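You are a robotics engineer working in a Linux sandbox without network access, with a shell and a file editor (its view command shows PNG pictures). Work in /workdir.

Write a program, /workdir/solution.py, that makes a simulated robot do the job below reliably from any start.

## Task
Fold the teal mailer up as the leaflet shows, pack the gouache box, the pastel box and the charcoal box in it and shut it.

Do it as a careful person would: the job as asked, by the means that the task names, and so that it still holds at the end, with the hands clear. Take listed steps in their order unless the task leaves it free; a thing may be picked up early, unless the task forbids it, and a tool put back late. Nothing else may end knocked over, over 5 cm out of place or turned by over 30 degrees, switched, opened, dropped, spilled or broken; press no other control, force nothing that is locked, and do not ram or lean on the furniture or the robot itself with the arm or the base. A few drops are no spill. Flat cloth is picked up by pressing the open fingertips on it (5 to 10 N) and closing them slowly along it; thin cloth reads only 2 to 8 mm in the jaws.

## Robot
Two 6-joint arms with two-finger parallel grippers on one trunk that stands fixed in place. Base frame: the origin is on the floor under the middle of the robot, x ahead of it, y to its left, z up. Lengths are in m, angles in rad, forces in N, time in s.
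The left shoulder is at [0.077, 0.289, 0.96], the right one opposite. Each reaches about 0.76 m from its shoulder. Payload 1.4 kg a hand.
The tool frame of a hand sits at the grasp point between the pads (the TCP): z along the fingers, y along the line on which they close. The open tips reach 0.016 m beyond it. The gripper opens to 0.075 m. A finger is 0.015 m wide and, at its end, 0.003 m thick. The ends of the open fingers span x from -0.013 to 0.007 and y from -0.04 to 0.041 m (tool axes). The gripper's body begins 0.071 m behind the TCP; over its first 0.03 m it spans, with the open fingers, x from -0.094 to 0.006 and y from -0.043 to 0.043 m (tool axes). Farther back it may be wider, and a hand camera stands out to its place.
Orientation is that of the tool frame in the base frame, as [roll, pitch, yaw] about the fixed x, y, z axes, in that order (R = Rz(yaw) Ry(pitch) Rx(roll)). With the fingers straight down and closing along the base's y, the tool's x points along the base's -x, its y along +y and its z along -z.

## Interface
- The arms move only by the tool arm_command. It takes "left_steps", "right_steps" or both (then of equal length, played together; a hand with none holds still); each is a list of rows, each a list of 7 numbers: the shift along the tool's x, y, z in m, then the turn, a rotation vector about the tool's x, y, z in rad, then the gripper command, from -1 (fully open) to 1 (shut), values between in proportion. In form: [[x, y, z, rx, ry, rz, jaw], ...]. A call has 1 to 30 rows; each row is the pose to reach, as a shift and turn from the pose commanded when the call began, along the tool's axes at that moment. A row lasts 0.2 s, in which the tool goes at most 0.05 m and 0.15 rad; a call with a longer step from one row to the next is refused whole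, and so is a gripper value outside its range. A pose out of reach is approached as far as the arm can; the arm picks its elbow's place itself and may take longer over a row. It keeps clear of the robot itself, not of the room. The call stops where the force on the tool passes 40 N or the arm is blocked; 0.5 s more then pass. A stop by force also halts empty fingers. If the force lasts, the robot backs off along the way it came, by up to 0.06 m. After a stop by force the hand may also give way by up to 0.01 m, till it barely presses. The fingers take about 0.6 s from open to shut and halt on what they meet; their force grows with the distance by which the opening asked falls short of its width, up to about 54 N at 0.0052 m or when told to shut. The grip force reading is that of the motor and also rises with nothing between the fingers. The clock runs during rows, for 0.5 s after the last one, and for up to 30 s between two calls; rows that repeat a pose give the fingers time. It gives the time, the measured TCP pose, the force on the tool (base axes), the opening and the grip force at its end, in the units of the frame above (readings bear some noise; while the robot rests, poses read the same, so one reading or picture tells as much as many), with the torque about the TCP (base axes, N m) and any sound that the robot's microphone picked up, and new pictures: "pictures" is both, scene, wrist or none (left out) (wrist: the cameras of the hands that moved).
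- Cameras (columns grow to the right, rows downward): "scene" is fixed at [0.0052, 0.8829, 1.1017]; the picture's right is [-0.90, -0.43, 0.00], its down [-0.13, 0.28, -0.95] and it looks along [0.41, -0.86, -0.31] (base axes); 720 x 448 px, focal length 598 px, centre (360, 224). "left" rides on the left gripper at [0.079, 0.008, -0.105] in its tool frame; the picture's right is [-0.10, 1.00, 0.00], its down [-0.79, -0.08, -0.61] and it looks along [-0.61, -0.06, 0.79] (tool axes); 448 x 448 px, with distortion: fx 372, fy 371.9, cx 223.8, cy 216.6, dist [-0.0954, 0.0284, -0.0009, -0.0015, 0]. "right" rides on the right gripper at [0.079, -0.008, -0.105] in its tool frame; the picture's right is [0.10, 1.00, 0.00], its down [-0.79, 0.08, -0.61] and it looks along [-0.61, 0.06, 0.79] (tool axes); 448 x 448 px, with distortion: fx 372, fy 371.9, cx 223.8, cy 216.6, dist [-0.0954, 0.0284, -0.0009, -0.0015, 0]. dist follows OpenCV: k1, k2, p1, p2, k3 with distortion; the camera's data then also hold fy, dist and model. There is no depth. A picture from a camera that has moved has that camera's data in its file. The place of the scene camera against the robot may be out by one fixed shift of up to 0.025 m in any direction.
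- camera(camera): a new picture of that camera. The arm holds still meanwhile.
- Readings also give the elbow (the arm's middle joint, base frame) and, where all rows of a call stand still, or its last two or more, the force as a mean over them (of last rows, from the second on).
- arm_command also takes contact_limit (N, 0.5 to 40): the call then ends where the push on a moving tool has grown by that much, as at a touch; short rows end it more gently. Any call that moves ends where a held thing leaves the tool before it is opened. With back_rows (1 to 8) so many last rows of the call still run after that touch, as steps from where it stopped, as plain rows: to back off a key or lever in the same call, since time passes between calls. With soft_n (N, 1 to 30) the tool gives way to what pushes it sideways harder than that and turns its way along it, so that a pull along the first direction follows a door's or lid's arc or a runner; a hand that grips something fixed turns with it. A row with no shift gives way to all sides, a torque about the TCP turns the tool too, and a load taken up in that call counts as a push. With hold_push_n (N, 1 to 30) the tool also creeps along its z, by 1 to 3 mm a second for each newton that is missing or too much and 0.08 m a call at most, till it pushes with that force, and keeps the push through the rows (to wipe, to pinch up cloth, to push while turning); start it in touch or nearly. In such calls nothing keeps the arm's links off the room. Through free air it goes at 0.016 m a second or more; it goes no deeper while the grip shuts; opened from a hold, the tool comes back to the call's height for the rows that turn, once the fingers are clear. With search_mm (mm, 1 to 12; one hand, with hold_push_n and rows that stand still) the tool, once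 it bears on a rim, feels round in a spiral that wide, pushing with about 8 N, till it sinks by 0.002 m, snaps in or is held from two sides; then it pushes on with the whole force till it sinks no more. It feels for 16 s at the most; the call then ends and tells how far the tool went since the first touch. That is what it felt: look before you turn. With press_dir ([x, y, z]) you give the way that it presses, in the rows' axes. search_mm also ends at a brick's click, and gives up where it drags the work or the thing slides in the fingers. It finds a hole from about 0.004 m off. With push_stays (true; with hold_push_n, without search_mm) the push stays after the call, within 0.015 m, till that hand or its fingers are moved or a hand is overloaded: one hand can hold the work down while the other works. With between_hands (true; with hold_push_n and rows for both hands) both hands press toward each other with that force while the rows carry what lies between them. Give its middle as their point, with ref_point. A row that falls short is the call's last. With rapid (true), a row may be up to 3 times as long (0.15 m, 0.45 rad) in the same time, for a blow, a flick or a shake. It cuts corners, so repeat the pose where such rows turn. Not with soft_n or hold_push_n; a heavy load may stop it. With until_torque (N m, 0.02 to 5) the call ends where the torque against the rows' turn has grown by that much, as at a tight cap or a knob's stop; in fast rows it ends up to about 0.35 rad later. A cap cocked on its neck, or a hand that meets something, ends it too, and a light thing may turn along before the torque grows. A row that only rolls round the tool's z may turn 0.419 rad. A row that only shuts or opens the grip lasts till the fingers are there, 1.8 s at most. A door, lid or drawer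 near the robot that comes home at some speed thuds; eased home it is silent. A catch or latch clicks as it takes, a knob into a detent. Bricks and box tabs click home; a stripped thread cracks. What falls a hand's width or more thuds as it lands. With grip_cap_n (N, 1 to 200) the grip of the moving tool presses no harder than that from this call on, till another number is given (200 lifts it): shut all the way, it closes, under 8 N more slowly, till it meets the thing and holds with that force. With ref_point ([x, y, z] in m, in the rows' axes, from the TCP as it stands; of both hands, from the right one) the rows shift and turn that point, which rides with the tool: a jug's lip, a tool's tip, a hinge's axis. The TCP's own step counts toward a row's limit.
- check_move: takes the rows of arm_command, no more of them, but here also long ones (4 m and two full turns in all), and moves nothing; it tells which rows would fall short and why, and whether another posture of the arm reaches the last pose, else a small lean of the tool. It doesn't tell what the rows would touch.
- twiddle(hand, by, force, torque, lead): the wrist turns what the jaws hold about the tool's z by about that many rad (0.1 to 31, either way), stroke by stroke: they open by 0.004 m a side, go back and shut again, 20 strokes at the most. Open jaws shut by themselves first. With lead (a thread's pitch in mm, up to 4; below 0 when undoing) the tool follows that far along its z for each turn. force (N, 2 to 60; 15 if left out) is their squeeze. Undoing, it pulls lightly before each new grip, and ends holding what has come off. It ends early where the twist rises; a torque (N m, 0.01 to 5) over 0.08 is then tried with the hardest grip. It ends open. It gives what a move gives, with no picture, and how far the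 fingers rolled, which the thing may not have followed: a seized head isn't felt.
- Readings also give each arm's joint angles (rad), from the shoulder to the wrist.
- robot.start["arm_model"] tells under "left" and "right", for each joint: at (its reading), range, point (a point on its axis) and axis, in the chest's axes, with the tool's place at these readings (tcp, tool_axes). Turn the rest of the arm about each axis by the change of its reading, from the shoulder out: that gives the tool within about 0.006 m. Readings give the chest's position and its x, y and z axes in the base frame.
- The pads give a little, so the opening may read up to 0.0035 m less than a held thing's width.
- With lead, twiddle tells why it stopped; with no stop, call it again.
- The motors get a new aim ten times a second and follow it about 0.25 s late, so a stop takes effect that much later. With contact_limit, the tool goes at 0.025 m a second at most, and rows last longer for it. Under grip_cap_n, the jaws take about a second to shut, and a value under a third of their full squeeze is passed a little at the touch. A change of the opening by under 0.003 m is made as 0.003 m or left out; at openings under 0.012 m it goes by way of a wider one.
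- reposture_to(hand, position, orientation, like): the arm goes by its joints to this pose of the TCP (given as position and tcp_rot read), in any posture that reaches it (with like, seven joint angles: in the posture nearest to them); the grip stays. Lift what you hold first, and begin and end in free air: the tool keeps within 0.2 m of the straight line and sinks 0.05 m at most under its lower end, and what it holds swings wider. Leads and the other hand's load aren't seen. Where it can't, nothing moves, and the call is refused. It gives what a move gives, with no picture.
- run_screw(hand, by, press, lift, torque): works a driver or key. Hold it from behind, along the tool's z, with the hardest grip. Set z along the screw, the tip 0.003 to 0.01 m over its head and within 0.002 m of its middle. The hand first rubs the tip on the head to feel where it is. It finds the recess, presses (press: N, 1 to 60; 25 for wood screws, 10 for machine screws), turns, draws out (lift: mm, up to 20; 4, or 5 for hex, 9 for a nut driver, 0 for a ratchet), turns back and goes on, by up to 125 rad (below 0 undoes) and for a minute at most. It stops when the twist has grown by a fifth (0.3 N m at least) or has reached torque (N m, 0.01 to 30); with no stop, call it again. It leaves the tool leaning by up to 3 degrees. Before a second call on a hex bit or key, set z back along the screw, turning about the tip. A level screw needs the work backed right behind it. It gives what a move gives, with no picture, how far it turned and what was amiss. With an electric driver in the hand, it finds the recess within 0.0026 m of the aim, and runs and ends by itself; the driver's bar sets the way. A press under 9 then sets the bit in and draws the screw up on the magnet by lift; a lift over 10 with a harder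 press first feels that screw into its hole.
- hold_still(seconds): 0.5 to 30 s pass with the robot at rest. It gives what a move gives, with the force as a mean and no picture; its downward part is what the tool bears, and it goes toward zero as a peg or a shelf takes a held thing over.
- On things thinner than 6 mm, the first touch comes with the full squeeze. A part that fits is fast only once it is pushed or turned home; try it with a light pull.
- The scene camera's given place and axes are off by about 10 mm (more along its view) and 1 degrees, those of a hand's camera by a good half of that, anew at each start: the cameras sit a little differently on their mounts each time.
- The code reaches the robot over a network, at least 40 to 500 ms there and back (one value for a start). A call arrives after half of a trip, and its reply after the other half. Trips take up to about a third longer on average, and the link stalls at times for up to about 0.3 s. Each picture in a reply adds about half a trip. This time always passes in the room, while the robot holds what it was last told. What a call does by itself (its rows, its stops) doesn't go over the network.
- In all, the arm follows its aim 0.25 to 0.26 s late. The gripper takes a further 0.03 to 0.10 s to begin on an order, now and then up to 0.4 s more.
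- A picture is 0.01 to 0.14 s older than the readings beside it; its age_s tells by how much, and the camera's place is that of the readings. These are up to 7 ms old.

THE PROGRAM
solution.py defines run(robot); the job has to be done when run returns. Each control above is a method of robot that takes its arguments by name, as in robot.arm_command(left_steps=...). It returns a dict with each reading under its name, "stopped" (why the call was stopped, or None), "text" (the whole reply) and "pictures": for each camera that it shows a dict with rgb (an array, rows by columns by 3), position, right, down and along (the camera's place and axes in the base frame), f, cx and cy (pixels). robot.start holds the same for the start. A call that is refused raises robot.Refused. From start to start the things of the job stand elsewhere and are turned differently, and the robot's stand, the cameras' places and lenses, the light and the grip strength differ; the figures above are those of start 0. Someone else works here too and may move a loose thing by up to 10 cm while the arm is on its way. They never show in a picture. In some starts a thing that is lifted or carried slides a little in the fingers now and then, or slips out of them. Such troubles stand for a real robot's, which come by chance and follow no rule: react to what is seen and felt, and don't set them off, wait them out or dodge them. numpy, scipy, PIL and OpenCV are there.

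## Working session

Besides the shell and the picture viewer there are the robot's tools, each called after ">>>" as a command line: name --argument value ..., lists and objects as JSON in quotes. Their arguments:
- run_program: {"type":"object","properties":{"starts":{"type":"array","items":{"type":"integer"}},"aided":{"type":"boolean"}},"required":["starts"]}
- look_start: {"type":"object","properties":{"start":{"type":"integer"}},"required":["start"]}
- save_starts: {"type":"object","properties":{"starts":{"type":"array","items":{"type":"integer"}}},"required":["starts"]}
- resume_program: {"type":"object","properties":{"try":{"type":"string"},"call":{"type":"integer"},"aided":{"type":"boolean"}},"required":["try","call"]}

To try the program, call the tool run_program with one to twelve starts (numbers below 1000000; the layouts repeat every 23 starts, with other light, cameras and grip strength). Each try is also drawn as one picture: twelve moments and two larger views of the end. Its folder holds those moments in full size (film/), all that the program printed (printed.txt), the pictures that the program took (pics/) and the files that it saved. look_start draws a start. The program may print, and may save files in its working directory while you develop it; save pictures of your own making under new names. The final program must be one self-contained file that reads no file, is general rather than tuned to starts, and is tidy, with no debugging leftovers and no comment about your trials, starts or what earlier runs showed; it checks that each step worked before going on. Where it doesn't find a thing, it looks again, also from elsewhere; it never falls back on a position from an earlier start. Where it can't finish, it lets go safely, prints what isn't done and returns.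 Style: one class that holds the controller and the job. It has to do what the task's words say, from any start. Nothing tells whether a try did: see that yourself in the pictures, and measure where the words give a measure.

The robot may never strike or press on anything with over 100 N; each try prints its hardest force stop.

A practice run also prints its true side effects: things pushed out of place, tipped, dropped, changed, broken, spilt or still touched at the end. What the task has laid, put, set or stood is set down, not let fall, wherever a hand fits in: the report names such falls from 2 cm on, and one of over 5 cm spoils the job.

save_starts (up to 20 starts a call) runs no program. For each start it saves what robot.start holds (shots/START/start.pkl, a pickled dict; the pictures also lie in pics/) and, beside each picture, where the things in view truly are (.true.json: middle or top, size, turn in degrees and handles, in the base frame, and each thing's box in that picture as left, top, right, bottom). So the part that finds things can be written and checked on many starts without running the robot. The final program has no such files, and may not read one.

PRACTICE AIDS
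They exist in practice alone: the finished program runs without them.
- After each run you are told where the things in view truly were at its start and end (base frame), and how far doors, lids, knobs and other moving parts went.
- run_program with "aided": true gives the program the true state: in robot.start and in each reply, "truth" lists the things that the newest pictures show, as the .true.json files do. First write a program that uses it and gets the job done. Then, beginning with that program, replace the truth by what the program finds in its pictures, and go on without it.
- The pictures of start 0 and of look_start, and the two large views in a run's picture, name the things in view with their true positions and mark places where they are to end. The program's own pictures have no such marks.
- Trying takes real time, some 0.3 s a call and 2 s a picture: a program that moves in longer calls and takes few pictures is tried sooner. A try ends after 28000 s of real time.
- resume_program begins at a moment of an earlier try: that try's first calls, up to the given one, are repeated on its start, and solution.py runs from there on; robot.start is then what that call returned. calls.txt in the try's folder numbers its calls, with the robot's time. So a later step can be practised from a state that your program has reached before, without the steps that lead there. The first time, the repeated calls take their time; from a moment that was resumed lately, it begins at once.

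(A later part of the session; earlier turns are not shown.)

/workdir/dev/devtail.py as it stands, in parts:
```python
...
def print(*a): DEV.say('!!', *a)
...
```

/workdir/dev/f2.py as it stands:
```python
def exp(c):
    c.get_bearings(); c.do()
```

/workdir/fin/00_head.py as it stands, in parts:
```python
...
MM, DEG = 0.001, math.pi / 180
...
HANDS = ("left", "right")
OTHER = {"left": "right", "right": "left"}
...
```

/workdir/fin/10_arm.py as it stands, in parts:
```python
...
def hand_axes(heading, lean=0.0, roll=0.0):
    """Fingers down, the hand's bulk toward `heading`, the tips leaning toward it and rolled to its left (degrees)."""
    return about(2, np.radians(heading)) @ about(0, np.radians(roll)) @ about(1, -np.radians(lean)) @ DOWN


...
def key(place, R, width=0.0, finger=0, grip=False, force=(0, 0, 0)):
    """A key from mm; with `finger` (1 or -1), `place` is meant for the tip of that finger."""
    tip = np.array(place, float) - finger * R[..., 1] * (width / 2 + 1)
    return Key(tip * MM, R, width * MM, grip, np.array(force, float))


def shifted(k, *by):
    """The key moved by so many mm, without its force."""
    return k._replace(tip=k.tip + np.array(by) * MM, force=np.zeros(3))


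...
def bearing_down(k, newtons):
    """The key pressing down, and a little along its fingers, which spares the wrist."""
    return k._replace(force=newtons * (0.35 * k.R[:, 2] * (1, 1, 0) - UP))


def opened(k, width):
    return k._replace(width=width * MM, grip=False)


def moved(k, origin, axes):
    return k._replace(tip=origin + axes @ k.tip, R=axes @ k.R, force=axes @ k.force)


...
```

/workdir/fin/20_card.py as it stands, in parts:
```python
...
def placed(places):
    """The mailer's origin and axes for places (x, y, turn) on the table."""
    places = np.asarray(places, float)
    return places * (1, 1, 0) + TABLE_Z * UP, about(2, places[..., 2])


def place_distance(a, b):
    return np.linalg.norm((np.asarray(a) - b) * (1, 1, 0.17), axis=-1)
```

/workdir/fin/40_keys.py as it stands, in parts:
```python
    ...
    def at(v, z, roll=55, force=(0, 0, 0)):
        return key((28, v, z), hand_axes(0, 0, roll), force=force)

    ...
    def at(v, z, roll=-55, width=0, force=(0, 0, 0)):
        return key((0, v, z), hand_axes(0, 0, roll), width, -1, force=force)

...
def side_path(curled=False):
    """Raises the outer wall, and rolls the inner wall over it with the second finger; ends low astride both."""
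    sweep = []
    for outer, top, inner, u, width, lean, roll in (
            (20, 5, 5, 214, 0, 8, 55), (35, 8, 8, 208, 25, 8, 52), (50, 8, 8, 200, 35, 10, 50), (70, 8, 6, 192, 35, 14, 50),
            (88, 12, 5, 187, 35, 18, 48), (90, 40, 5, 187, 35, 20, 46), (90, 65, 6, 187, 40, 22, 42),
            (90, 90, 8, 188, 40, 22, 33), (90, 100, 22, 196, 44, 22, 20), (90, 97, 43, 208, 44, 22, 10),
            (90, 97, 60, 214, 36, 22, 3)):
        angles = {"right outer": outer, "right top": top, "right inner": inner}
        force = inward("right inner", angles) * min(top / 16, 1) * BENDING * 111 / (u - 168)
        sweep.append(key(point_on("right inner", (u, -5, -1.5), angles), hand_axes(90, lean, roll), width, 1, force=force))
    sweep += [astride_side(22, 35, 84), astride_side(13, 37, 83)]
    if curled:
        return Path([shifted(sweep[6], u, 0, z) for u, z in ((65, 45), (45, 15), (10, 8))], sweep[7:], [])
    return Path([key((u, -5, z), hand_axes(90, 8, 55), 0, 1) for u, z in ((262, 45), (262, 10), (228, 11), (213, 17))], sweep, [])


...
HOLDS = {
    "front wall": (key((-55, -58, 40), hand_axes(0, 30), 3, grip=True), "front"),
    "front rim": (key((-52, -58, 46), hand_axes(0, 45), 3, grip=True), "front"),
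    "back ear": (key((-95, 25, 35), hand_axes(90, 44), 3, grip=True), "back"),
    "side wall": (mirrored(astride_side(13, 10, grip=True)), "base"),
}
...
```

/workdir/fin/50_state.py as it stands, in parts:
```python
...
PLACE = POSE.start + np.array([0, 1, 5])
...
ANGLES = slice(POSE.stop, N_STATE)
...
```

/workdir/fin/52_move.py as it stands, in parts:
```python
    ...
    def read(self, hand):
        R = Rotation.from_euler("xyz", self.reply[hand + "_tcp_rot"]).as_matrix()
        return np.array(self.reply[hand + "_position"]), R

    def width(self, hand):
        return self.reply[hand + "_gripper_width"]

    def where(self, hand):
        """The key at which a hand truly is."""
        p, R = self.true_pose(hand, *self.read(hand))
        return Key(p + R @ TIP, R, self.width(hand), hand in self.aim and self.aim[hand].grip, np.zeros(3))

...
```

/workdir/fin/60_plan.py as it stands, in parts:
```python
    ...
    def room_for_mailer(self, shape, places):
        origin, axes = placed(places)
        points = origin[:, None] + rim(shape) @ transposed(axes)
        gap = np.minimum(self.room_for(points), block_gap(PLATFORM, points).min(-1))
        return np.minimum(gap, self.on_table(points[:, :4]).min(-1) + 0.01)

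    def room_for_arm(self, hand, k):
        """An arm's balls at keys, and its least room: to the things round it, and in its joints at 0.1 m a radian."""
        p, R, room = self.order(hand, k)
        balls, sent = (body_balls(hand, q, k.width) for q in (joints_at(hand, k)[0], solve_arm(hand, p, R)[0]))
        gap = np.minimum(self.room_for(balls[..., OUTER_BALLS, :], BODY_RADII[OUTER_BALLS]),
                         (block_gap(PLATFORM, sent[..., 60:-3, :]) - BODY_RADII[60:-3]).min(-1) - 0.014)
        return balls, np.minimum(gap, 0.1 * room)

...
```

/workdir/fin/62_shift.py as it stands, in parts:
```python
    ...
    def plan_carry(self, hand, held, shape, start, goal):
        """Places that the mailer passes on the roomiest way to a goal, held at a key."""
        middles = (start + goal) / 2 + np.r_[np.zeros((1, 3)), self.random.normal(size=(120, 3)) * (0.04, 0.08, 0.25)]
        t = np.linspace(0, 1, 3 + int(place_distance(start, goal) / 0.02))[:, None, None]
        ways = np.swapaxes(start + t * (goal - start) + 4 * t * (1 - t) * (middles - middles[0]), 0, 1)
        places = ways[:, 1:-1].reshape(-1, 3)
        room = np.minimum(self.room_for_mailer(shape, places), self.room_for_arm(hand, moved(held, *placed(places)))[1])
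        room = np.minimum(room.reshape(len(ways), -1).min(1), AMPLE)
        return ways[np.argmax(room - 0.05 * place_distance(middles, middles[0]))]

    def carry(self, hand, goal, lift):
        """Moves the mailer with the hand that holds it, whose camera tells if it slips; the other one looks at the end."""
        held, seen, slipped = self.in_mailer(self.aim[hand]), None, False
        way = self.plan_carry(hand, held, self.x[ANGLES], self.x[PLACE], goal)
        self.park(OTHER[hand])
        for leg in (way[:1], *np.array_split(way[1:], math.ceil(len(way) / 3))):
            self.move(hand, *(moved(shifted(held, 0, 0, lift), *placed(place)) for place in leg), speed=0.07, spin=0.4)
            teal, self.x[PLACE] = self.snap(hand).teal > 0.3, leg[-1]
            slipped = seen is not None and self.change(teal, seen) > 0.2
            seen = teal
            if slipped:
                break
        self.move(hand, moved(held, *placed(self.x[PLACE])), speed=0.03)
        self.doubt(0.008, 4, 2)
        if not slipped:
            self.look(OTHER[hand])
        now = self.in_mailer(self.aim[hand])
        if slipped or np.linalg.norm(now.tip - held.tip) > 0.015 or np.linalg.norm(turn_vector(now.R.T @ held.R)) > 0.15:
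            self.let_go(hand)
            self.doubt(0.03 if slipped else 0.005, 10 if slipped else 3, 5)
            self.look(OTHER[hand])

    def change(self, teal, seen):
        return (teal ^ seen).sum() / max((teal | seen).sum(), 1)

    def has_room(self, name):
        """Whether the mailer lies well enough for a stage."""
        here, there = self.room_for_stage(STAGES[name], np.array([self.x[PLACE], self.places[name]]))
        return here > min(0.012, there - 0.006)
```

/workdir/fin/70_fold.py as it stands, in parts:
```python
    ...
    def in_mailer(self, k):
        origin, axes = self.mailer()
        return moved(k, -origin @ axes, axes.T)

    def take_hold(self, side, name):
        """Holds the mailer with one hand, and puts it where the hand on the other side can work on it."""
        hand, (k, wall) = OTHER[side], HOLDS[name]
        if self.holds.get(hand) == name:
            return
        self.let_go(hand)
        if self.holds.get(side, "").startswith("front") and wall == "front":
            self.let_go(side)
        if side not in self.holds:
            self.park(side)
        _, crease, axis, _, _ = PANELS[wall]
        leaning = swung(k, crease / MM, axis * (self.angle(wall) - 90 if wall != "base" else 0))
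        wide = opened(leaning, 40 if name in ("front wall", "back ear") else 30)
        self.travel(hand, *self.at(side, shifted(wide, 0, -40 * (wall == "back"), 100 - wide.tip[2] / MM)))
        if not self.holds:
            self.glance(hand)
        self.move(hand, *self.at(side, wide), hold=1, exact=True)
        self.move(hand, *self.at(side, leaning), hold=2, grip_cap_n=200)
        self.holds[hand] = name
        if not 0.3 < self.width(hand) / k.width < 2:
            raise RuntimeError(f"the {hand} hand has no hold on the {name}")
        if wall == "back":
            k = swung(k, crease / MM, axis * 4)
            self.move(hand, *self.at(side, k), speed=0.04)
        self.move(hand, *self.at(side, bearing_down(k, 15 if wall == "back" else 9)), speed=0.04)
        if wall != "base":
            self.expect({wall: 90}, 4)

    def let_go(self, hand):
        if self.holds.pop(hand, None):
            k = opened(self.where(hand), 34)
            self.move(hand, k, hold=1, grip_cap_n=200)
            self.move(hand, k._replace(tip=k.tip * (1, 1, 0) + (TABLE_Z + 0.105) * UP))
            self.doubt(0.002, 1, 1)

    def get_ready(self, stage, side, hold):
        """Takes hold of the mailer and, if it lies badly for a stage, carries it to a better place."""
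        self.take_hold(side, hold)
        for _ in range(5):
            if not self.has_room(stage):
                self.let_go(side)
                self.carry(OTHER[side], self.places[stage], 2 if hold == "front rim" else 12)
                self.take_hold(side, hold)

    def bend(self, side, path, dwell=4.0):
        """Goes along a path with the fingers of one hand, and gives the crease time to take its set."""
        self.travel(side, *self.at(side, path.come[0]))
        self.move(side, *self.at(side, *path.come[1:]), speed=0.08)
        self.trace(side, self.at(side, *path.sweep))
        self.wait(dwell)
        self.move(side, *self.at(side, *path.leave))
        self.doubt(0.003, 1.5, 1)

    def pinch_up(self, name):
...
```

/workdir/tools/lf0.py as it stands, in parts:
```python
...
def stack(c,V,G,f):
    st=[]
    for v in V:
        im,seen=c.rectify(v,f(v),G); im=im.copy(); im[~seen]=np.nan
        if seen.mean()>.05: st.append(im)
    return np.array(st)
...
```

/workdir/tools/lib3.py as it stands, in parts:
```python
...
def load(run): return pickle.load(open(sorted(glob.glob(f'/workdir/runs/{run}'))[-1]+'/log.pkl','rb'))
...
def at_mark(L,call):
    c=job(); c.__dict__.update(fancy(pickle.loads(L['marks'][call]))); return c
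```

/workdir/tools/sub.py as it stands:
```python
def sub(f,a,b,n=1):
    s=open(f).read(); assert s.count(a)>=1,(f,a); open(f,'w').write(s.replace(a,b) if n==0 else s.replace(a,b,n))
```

View /workdir/view/a.png

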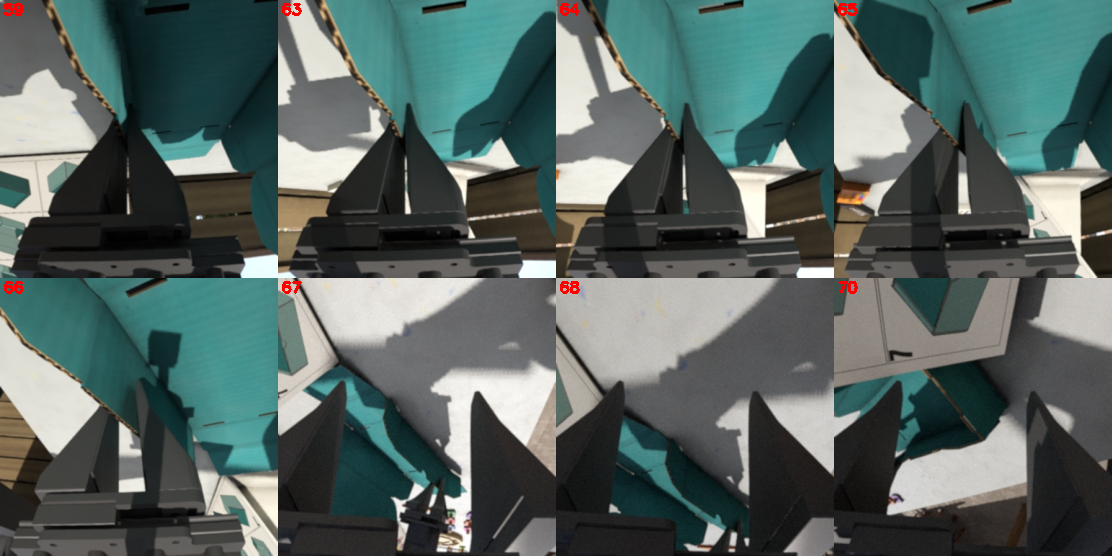

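```bash
cd /workdir && cat > /tmp/e1.py <<'EOF'
exec(open('tools/sub.py').read())
s=open('fin/62_shift.py').read()
a=s.index('        middles = (start + goal) / 2'); b=s.index('    def carry(self')
s=s[:a]+'''        line = np.linspace(start, goal, 4 + int(place_distance(start, goal) / 0.012))
        offsets = np.stack(np.meshgrid(np.arange(-6, 5), np.arange(-6, 11), 0), -1).reshape(-1, 3) * 0.018
        strides = np.linalg.norm(offsets[:, None] - offsets, axis=-1)
        strides, home = np.where(strides < 0.03, strides, np.inf), np.linalg.norm(offsets, axis=1).argmin()
        costs, before = strides[home], []
        for place in line[1:-1]:
            room = np.minimum(self.room_for_mailer(shape, place + offsets),
                              self.room_for_arm(hand, moved(held, *placed(place + offsets)))[1] + 0.01)
            onward = (costs + 0.3 * np.exp(-np.maximum(room, -0.1) / 0.008))[:, None] + strides
            costs, before = onward.min(0), [onward.argmin(0)] + before
        cells = [home]
        for best in before:
            cells.append(best[cells[-1]])
        return line + offsets[[home] + cells[::-1]]

'''+s[b:]
open('fin/62_shift.py','w').write(s)
sub('fin/62_shift.py','math.ceil(len(way) / 3)','math.ceil(len(way) / 4)')
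sub('fin/62_shift.py','slipped = seen is not None and self.change(teal, seen) > 0.2','slipped = seen is not None and (self.change(teal, seen) > 0.13 or self.width(hand) > 5 * MM + 7 * MM * (width > 6 * MM))')
sub('fin/62_shift.py','self.width(hand) > 5 * MM + 7 * MM * (width > 6 * MM))','abs(self.width(hand) - width) > 1.5 * MM)')
sub('fin/62_shift.py','held, seen, slipped = self.in_mailer(self.aim[hand]), None, False','held, width, seen, slipped = self.in_mailer(self.aim[hand]), self.width(hand), None, False')
sub('fin/40_keys.py','''(35, 8, 8, 208, 25, 8, 52), (50, 8, 8, 200, 35, 10, 50), (70, 8, 6, 192, 35, 14, 50),
            (88, 12, 5, 187, 35, 18, 48), (90, 40, 5, 187, 35, 20, 46), (90, 65, 6, 187, 40, 22, 42),
            (90, 90, 8, 188, 40, 22, 33), (90, 100, 22, 196, 44, 22, 20),''','''(35, 8, 8, 214, 25, 8, 52), (50, 8, 8, 214, 45, 10, 50), (70, 8, 8, 214, 45, 14, 50),
            (88, 12, 10, 214, 45, 18, 48), (90, 20, 8, 196, 40, 19, 47), (90, 40, 6, 193, 40, 20, 46), (90, 65, 6, 193, 44, 22, 42),
            (90, 90, 8, 194, 46, 22, 33), (90, 100, 22, 200, 46, 22, 20),''')
sub('fin/40_keys.py','''    "front rim":''','''    "front middle": (key((-10, -58, 38), hand_axes(0, 18), 3, grip=True), "front"),
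    "front rim":''')
sub('fin/70_fold.py','''        self.take_hold(side, hold)
        for _ in range(5):
            if not self.has_room(stage):
                self.let_go(side)
                self.carry(OTHER[side], self.places[stage], 2 if hold == "front rim" else 12)
                self.take_hold(side, hold)
''','''        for _ in range(5):
            if not self.has_room(stage):
                grips = [(side, hold), (OTHER[side], hold)] + [(hand, "front middle") for hand in HANDS if not self.packed]
                free, grip = max(grips, key=lambda way: min(self.room_for_hold(*way), 0.012))
                self.take_hold(free, grip)
                self.let_go(free)
                self.carry(OTHER[free], self.places[stage], 2 if self.packed else 12)
        self.take_hold(side, hold)

    def room_for_hold(self, side, name):
        k = HOLDS[name][0]
        if name == "side wall" and side == "right" and not self.locked.get("left"):
            return -1
        return min(self.room_for_arm(OTHER[side], k)[1] for k in self.at(side, bearing_down(k, 9), opened(shifted(k, 0, 0, 60), 40)))
''')
sub('fin/70_fold.py','''        wide = opened(leaning, 40 if name in ("front wall", "back ear") else 30)''','''        wide = opened(leaning, 30 if name in ("front rim", "side wall") else 40)''')
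EOF
python3 /tmp/e1.py; cat > /tmp/e3.py <<'EOF'
import sys,glob,pickle; sys.path.insert(0,'tools'); from lib3 import *
for s,m in ((2,265),(20,None),(4,None)):
    L=pickle.load(open(f'runs/072_start{s}/log.pkl','rb'))
    if not m: m=[int(a[1:]) for a,b in zip(*(lambda x:(x,x[1:]))(open(f'runs/072_start{s}/log.txt').read().split('\n'))) if 'fold_ears right' in b][0]
    c=at_mark(L,m); print(s,m,[(h,n,round(float(c.room_for_hold(h,n))/MM)) for h in HANDS for n in ('front wall','front middle')])
    for name in ('front wall','front middle'):
        t0=time.time(); held=HOLDS[name][0]; way=c.plan_carry('left',held,c.x[ANGLES],c.x[PLACE],c.places['right ears'])
        print(' ',(way[::6]/(MM,MM,DEG)).round().astype(int).tolist(), (c.room_for_mailer(c.x[ANGLES],way)/MM).min().round(), (c.room_for_arm('left',moved(held,*placed(way)))[1]/MM).min().round(), len(way), round(time.time()-t0,1))
EOF
python3 /tmp/e3.py; for s in 21 10; do echo "== $s"; grep -v "^#\|glance\| s0\.\|~" runs/072_start$s/log.txt | cut -c1-110 | awk 'NR>3' | head -$((s==21?44:34)) | tr -s ' ' | tr '\n' ';' | sed 's/ m0\.[0-9]* c0\.[0-9]*//g'; done
```

```text
2 265 [('left', 'front wall', -62), ('left', 'front middle', -46), ('right', 'front wall', -10), ('right', 'front middle', 53)]
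  [[353, 77, 4], [407, 151, -17], [406, 207, -39], [405, 227, -60], [405, 194, -81], [440, 88, -102]] 32.0 -1.0 31 1.0
  [[353, 77, 4], [371, 151, -17], [352, 207, -39], [369, 209, -60], [387, 194, -81], [440, 88, -102]] 32.0 40.0 31 1.0
20 260 [('left', 'front wall', -71), ('left', 'front middle', -58), ('right', 'front wall', 22), ('right', 'front middle', 65)]
  [[383, 43, 8], [415, 156, -14], [393, 215, -35], [388, 220, -57], [402, 190, -78], [433, 87, -100]] 12.0 24.0 32 0.9
  [[383, 43, 8], [379, 156, -14], [357, 197, -35], [370, 202, -57], [384, 190, -78], [433, 87, -100]] 12.0 39.0 32 0.9
4 245 [('left', 'front wall', -63), ('left', 'front middle', -48), ('right', 'front wall', 9), ('right', 'front middle', 64)]
  [[381, 17, -2], [413, 81, -23], [409, 128, -44], [423, 138, -65], [437, 149, -86]] 34.0 17.0 30 0.8
  [[381, 17, -2], [377, 81, -23], [373, 110, -44], [387, 120, -65], [401, 113, -86]] 37.0 52.0 30 0.8
== 21
!! clearing: there is no place for the charcoal box; look 0 r2 @320,176,-33 err -2,-0,-0;!! clearing: there is no place for the pastel box; look 1 r2 @320,175,-33 err -1,-1,-0;!! clearing: there is no place for the charcoal box; look 2 r2 @320,176,-33 err -1,0,-0;!! clearing: there is no place for the pastel box; look 3 r2 @320,176,-33 err -1,-0,-0;!! clearing: there is no place for the charcoal box; look 4 r2 @320,175,-33 err -1,-1,-0;!! clearing: there is no place for the pastel box; look 5 r2 @320,175,-33 err -2,-1,-0; push left 70; JUMP charcoal box 172 [ 15. -33. 0.]; look 6 l1 @308,45,-21 err -3,-0,0; push left 0; look 7 l1 @310,51,-20 err 0,0,-0; push left 0; JUMP charcoal box 188 [25. 21. 0.]; look 8 l1 @316,57,-17 err -1,-0,-0; push left 0; JUMP pastel box 197 [ 29. -72. 0.]; JUMP charcoal box 197 [ 46. -62. 0.]; look 9 l1 @338,-67,-1 err -0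,-1,0; push right 0; look 10 r1 @337,-64,-1 err -2,2,0; pinch_up front; JUMP teal mailer 216 [-17. -11. 27.]; JUMP teal mailer 219 [ -9. -13. -13.]; look 11 r7 @290,-86,8 err -2,2,1 lt=-0(-19) li=0(-22); pinch_up front; look 12 r2 @287,-90,9 err -0,1,-0 lt=-0(-33) li=0(-33); pinch_up front; look 13 r2 @284,-91,10 err -1,2,0 lt=-0(-37) li=0(-36); pinch_up front; look 14 r2 @283,-92,10 err -1,2,0 lt=-0(-32) li=0(-35); pinch_up front; look 15 r2 @282,-92,10 err -1,2,0 lt=-0(-37) li=0(-38); pinch_up front; look 16 r2 @281,-91,10 err -1,1,0 tilt1 lt=-0(-38) li=0(-36); pinch_up front; look 17 r2 @280,-91,9 err -1,1,-0 lt=-0(-25) li=0(-37); pinch_up front; look 18 r2 @279,-90,9 err -1,1,-0 tilt1 lt=-0(-29) li=0(-42);== 10
 move_box charcoal 0 45; move_box pastel 45; draw_near gouache; draw_near gouache; push left 0; look 0 l1 @315,53,-20 err -1,-1,-0; push left 0; look 1 l1 @321,72,-9 err -0,-0,0; push left 0; look 2 l1 @318,75,-8 err -1,0,-0; push left 0; look 3 l1 @318,79,-7 err 0,1,-0; push left 70; look 4 l1 @337,21,-7 err -1,1,-0; push left 0; look 5 l1 @333,40,-4 err -0,0,-0; push left 0; look 6 l1 @332,40,-4 err -1,-0,-1; push left 0; look 7 l1 @333,41,-4 err 1,1,-0; push left 0; look 8 l1 @333,40,-4 err 0,0,-1; push left 0; look 9 l1 @333,40,-4 err 0,0,-1; push left 0; look 10 l1 @334,41,-4 err 1,2,-0; push left 0; look 11 l1 @333,40,-4 err 0,0,-1; push left 0; look 12 l1 @333,41,-4 err 1,0,-0; push left 0; look 13 l1 @332,40,-4 err -0,-0,-1; push left 0; look 14 l1 @333,41,-4 err -0,1,-0;
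```

```bash
cd /workdir && wc -l fin/*.py dev/*.py && cat mk2 go
```

```text
    79 fin/00_head.py
   171 fin/10_arm.py
   134 fin/20_card.py
   122 fin/30_view.py
    74 fin/32_things.py
   230 fin/40_keys.py
    74 fin/42_push.py
    83 fin/50_state.py
   187 fin/52_move.py
    67 fin/54_see.py
    63 fin/55_fit.py
    60 fin/55_search.py
    69 fin/56_survey.py
    92 fin/57_room.py
    74 fin/58_look.py
    51 fin/60_plan.py
    96 fin/62_shift.py
   262 fin/64_boxes.py
   254 fin/70_fold.py
   114 fin/80_job.py
    32 dev/base0.py
    95 dev/base1.py
   220 dev/ctl.py
   129 dev/devtail.py
    22 dev/e1.py
    15 dev/e10.py
    23 dev/e11.py
    21 dev/e12.py
    23 dev/e13.py
    19 dev/e14.py
    27 dev/e15.py
    13 dev/e16.py
    26 dev/e17.py
    30 dev/e18.py
    19 dev/e19.py
    12 dev/e2.py
    29 dev/e20.py
    25 dev/e21.py
    29 dev/e22.py
    21 dev/e23.py
    26 dev/e24.py
     6 dev/e25.py
     3 dev/e26.py
     7 dev/e27.py
     8 dev/e28.py
     5 dev/e29.py
    17 dev/e3.py
    13 dev/e30.py
     7 dev/e31.py
    13 dev/e32.py
    12 dev/e33.py
    18 dev/e34.py
     4 dev/e35.py
     4 dev/e36.py
     4 dev/e37.py
    17 dev/e4.py
    19 dev/e5.py
    23 dev/e6.py
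    23 dev/e7.py
    24 dev/e8.py
    24 dev/e9.py
     7 dev/f1.py
     2 dev/f2.py
    12 dev/f3.py
     2 dev/fr.py
    67 dev/keys.py
    63 dev/kin.py
   111 dev/ops.py
    14 dev/pack.py
    51 dev/plan.py
    63 dev/push.py
  3855 total
#!/bin/bash
# ./mk2 dev/fN.py : final sources + dev tail + experiment
cd /workdir; cat fin/[0-8]*.py dev/devtail.py "$@" > solution.py; python3 -m py_compile solution.py
#!/bin/bash
# ./go RUN CALL [trust] [code] : build a solution that resumes the job from a mark; prints the call number to resume at
printf "def exp(c):\n    c.restore('$1', $2); c.TRUST = ${3:-True}; ${4:-c.do()}\n" > /workdir/dev/fr.py; /workdir/mk2 dev/fr.py; cd /workdir; python3 tools/cm.py $1 $2
```

```bash
cd /workdir && cat fin/70_fold.py
```

```text
    # ------------------------------------------------------------ folding

    def at(self, side, *keys):
        """Keys for a side of the mailer, in the base frame."""
        return [moved(k, *self.mailer()) for k in for_side(side, keys)]

    def in_mailer(self, k):
        origin, axes = self.mailer()
        return moved(k, -origin @ axes, axes.T)

    def take_hold(self, side, name):
        """Holds the mailer with one hand, and puts it where the hand on the other side can work on it."""
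        hand, (k, wall) = OTHER[side], HOLDS[name]
        if self.holds.get(hand) == name:
            return
        self.let_go(hand)
        if self.holds.get(side, "").startswith("front") and wall == "front":
            self.let_go(side)
        if side not in self.holds:
            self.park(side)
        _, crease, axis, _, _ = PANELS[wall]
        leaning = swung(k, crease / MM, axis * (self.angle(wall) - 90 if wall != "base" else 0))
        wide = opened(leaning, 30 if name in ("front rim", "side wall") else 40)
        self.travel(hand, *self.at(side, shifted(wide, 0, -40 * (wall == "back"), 100 - wide.tip[2] / MM)))
        if not self.holds:
            self.glance(hand)
        self.move(hand, *self.at(side, wide), hold=1, exact=True)
        self.move(hand, *self.at(side, leaning), hold=2, grip_cap_n=200)
        self.holds[hand] = name
        if not 0.3 < self.width(hand) / k.width < 2:
            raise RuntimeError(f"the {hand} hand has no hold on the {name}")
        if wall == "back":
            k = swung(k, crease / MM, axis * 4)
            self.move(hand, *self.at(side, k), speed=0.04)
        self.move(hand, *self.at(side, bearing_down(k, 15 if wall == "back" else 9)), speed=0.04)
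        if wall != "base":
            self.expect({wall: 90}, 4)

    def let_go(self, hand):
        if self.holds.pop(hand, None):
            k = opened(self.where(hand), 34)
            self.move(hand, k, hold=1, grip_cap_n=200)
            self.move(hand, k._replace(tip=k.tip * (1, 1, 0) + (TABLE_Z + 0.105) * UP))
            self.doubt(0.002, 1, 1)

    def get_ready(self, stage, side, hold):
        """Takes hold of the mailer and, if it lies badly for a stage, carries it to a better place."""
        for _ in range(5):
            if not self.has_room(stage):
                grips = [(side, hold), (OTHER[side], hold)] + [(hand, "front middle") for hand in HANDS if not self.packed]
                free, grip = max(grips, key=lambda way: min(self.room_for_hold(*way), 0.012))
                self.take_hold(free, grip)
                self.let_go(free)
                self.carry(OTHER[free], self.places[stage], 2 if self.packed else 12)
        self.take_hold(side, hold)

    def room_for_hold(self, side, name):
        k = HOLDS[name][0]
        if name == "side wall" and side == "right" and not self.locked.get("left"):
            return -1
        return min(self.room_for_arm(OTHER[side], k)[1] for k in self.at(side, bearing_down(k, 9), opened(shifted(k, 0, 0, 60), 40)))

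    def bend(self, side, path, dwell=4.0):
        """Goes along a path with the fingers of one hand, and gives the crease time to take its set."""
        self.travel(side, *self.at(side, path.come[0]))
        self.move(side, *self.at(side, *path.come[1:]), speed=0.08)
        self.trace(side, self.at(side, *path.sweep))
        self.wait(dwell)
        self.move(side, *self.at(side, *path.leave))
        self.doubt(0.003, 1.5, 1)

    def pinch_up(self, name):
        """Lifts the edge of the flat front wall or tuck off the table, so that a finger gets under it."""
        hand, span = ("right", 67) if name == "front" else ("left", 65)

        def go(*steps, **options):
            self.move(hand, *self.at("right", *(crease_pinch(name, *step) for step in steps)), **options)

        self.park(OTHER[hand])
        self.travel(hand, *self.at("right", crease_pinch(name, 40, -2.8, 75, 3)))
        self.glance(hand)
        go((10, -2.8, 75, 3), hold=1, exact=True)
        go((3, -2.8, 75, 3, 8), speed=0.03, hold=1)
        go((3, -2.8, span + 1, 0, 8), hold=1)
        go((3, -1.5, span, 0, 24))
        go((3, -1.5, span, 0, 24, True), hold=1, grip_cap_n=18)
        width = self.width(hand) / MM
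        if width > span - 8:
            go(*((3, roll, width, 0, 24, True) for roll in (10, 20, 32)), spin=0.4)
        roll = 32 if width > span - 8 else 0
        go((3, roll, 75, 1, 10), hold=1, grip_cap_n=200)
        go((15, roll, 75, 1), (50, 0, 75))
        self.doubt(0.003, 1.5)
        self.expect({name: 10}, 8)
        self.look(hand)

    def raise_walls(self):
        """One hand ploughs the front wall over and holds it down, while the other does the same with the back wall."""
        front, back = front_wall_path(), back_wall_path()
        self.park("right")
        self.travel("left", *self.at("right", base_hold(50)))
        self.glance("left")
        self.move("left", *self.at("right", base_hold(12)))
        self.move("left", *self.at("right", base_hold(3, 20)), speed=0.03)
        self.travel("right", *self.at("right", front.come[0]))
        self.move("right", *self.at("right", front.come[1]))
        self.move("right", *self.at("right", front.come[2]), speed=0.03, hold=1, exact=True)
        self.move("right", *self.at("right", front.come[3]), speed=0.04)
        self.trace("right", self.at("right", *front.sweep))
        self.move("left", *self.at("right", shifted(base_hold(20), 0, 25, 0), shifted(base_hold(50), 0, 65, 0)))
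        self.doubt(0.004, 2)
        self.expect({"front": 120}, 45)
        self.expect(both_sides("front ear", angle=-10), 5.5)
        self.look("left")
        if self.angle("front") > 100:
            self.travel("left", *self.at("right", back.come[0]))
            self.move("left", *self.at("right", back.come[1]))
            self.move("left", *self.at("right", back.come[2]), speed=0.03, hold=1, exact=True)
            self.move("left", *self.at("right", back.come[3]), speed=0.04)
            self.move("left", *self.at("right", *back.come[4:]), speed=0.055)
            self.trace("left", self.at("right", *back.sweep[:5]))
            self.move("right", self.aim["right"]._replace(R=self.mailer()[1] @ hand_axes(0, 0, 73)))
            self.trace("left", self.at("right", *back.sweep[5:]))
            self.wait(5)
            self.move("left", *self.at("right", *back.leave), speed=0.1)
            self.expect({"back": 65}, 30)
            self.expect({"lid": 0, "tuck": self.angle("tuck")}, 8)
        self.move("right", *self.at("right", *front.leave), speed=0.1)
        self.doubt(0.004, 2)
        self.expect({"front": min(self.angle("front"), 86)}, 10)
        self.look("right")

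    def fold_ears(self, side):
        self.get_ready(f"{side} ears", side, "front wall")
        paths = {f"{side} back ear": back_ear_path(self.angle("back")), f"{side} front ear": front_ear_path()}
        for name, path in paths.items():
            if self.angle(name) < EAR_IN:
                self.bend(side, path)
                self.expect({name: 75}, 25)
                self.expect({"back": self.angle("back")}, 8)
        self.look(side)

    def lean_lid(self):
        self.bend("right", lid_lean_path(), 3)
        self.expect({"lid": -18}, 10)
        self.look("right")

    def fold_side(self, side):
        """The holding hand tips the mailer, so that the other gets under the flap and rolls it into a double wall."""
        curled = sum(self.angle(f"{side} {name}") for name in SIDE_WALL) > 100
        holder, path = OTHER[side], side_path(curled)
        self.locked[side], self.presses[side] = False, 0
        before = self.where(holder).tip
        held, = for_side(side, [self.in_mailer(self.aim[holder])])
        self.travel(side, *self.at(side, path.come[0]))
        self.move(side, *self.at(side, shifted(path.come[1], 0, 0, 10)))
        self.move(side, *self.at(side, path.come[1]), speed=0.025, exact=True)
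        if not curled:
            self.move(holder, *self.at(side, shifted(swung(held, (-98, 0, 0), (0, -6, 0)), 0, 0, 1)), speed=0.06)
        self.move(side, *self.at(side, *path.come[2:]), speed=0.06)
        self.move(holder, *self.at(side, bearing_down(swung(held, held.tip / MM, (0, 3, 0)), 18)), speed=0.05)
        self.x[PLACE[:2]] += (self.where(holder).tip - before)[:2]
        self.trace(side, self.at(side, *path.sweep[:-7]))
        eased, = for_side(side, [self.in_mailer(self.where(holder))])
        if side == "right":  # pressed down, the back wall leans in far enough to catch the top of the side wall
            eased = swung(eased, PANELS["back"][1] / MM, (-3, 0, 0))
        self.move(holder, *self.at(side, eased), speed=0.05)
        self.trace(side, self.at(side, *path.sweep[-7:]))
        self.wipe_down(side)
        self.doubt(0.004, 2, 1)
        self.expect({f"{side} {name}": 90 for name in ("front ear", "back ear")}, 3)
        self.expect({f"{side} {name}": 88 if self.locked[side] else 75 for name in SIDE_WALL}, 5 if self.locked[side] else 22)
        self.look(side)

    def wipe_down(self, side):
        """Squeezes the double wall, and strokes the inner wall down with a light grip, so that its tabs find their slots."""
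        clicks = self.clicks
        for z, squeeze in ((15, 200), (25, 7)):
            self.move(side, *self.at(side, astride_side(z, 16, 93)), speed=0.03, grip_cap_n=200)
            self.move(side, *self.at(side, astride_side(z, 10, grip=True)), hold=5, grip_cap_n=squeeze)
            strokes = [pressing(astride_side(z, 10, grip=True), newtons) for z, newtons in ((z - 2, 4), (10, 7), (7, 9))]
            self.move(side, *self.at(side, *strokes), speed=0.008, hold=2, grip_cap_n=6)
            self.move(side, *self.at(side, astride_side(10, 16, 93)), hold=1, grip_cap_n=200)
            self.locked[side] |= self.clicks > clicks
            if self.locked[side]:
                break
        self.move(side, *self.at(side, astride_side(20, 30), astride_side(100, 30)))

    def wipe_again(self, side):
        self.travel(side, *self.at(side, astride_side(100, 40, 90)))
        self.move(side, *self.at(side, astride_side(75, 40, 90)), exact=True)
        self.move(side, *self.at(side, astride_side(18, 36, 88)), speed=0.05)
        self.wipe_down(side)

    def press_side(self, side):
        """Presses on the top of the double wall till its tabs are fully home."""
        clicks = self.clicks
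        self.travel(side, *self.at(side, on_side(100)))
        self.move(side, *self.at(side, on_side(76)), exact=True)
        self.move(side, *self.at(side, on_side(70, 4), on_side(70, 18)), speed=0.03, hold=3)
        self.move(side, *self.at(side, on_side(100)))
        self.presses[side] += 1
        self.locked[side] |= self.clicks > clicks or self.presses[side] > 2
        self.doubt(0.003, 1.5, 1)
        self.expect({f"{side} {name}": 90 if self.locked[side] else 75 for name in SIDE_WALL}, 3 if self.locked[side] else 20)
        self.look(side)

    def fold_wing(self, side):
        self.get_ready(f"{side} wing", side, "front rim")
        self.bend(side, wing_path(self.angle("lid")))
        self.expect({"lid": self.angle("lid")}, 8)
        self.expect({f"{side} wing": 75}, 30)
        self.look(side)

    def fold_tuck(self):
        self.get_ready("tuck", "right", "front rim")
        path = tuck_path(self.angle("lid"), self.angle("tuck"))
        come, sweep, leave = (self.at("right", *part) for part in path)
        self.travel("right", come[0])
        self.move("right", come[1], exact=True)
        self.move("right", *come[2:4], speed=0.04)
        self.move("right", come[4], hold=2, grip_cap_n=200)
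        self.move("right", *sweep, speed=0.06, spin=0.4)
        self.wait(4)
        self.move("right", *leave[:4], speed=0.06)
        self.wait(2)
        self.move("right", leave[4], speed=0.06)
        self.move("right", leave[5], hold=1)
        self.move("right", leave[6])
        self.doubt(0.003, 1.5, 1)
        self.expect({"lid": -3}, 12)
        self.expect({"tuck": 55}, 22)
        self.look("right")

    def shut(self):
        if not self.has_room("shutting"):
            self.get_ready("shutting", "right", "front rim")
        if self.holds:
            self.let_go("left")
            self.park("left")
            self.look("right")
        come, sweep, leave = (self.at("right", *part) for part in shutting_path(self.angle("lid"), self.angle("tuck")))
        self.travel("right", come[0])
        self.glance("right")
        self.move("right", come[1], speed=0.05)
        self.trace("right", sweep, speed=0.05)
        self.move("right", *leave[:5], speed=0.05)
        self.wait(6)
        self.move("right", leave[5])
        self.doubt(0.006, 3)
        self.expect({"lid": 75}, 20)
        self.expect({"tuck": 85}, 15)
        self.look("right")
```

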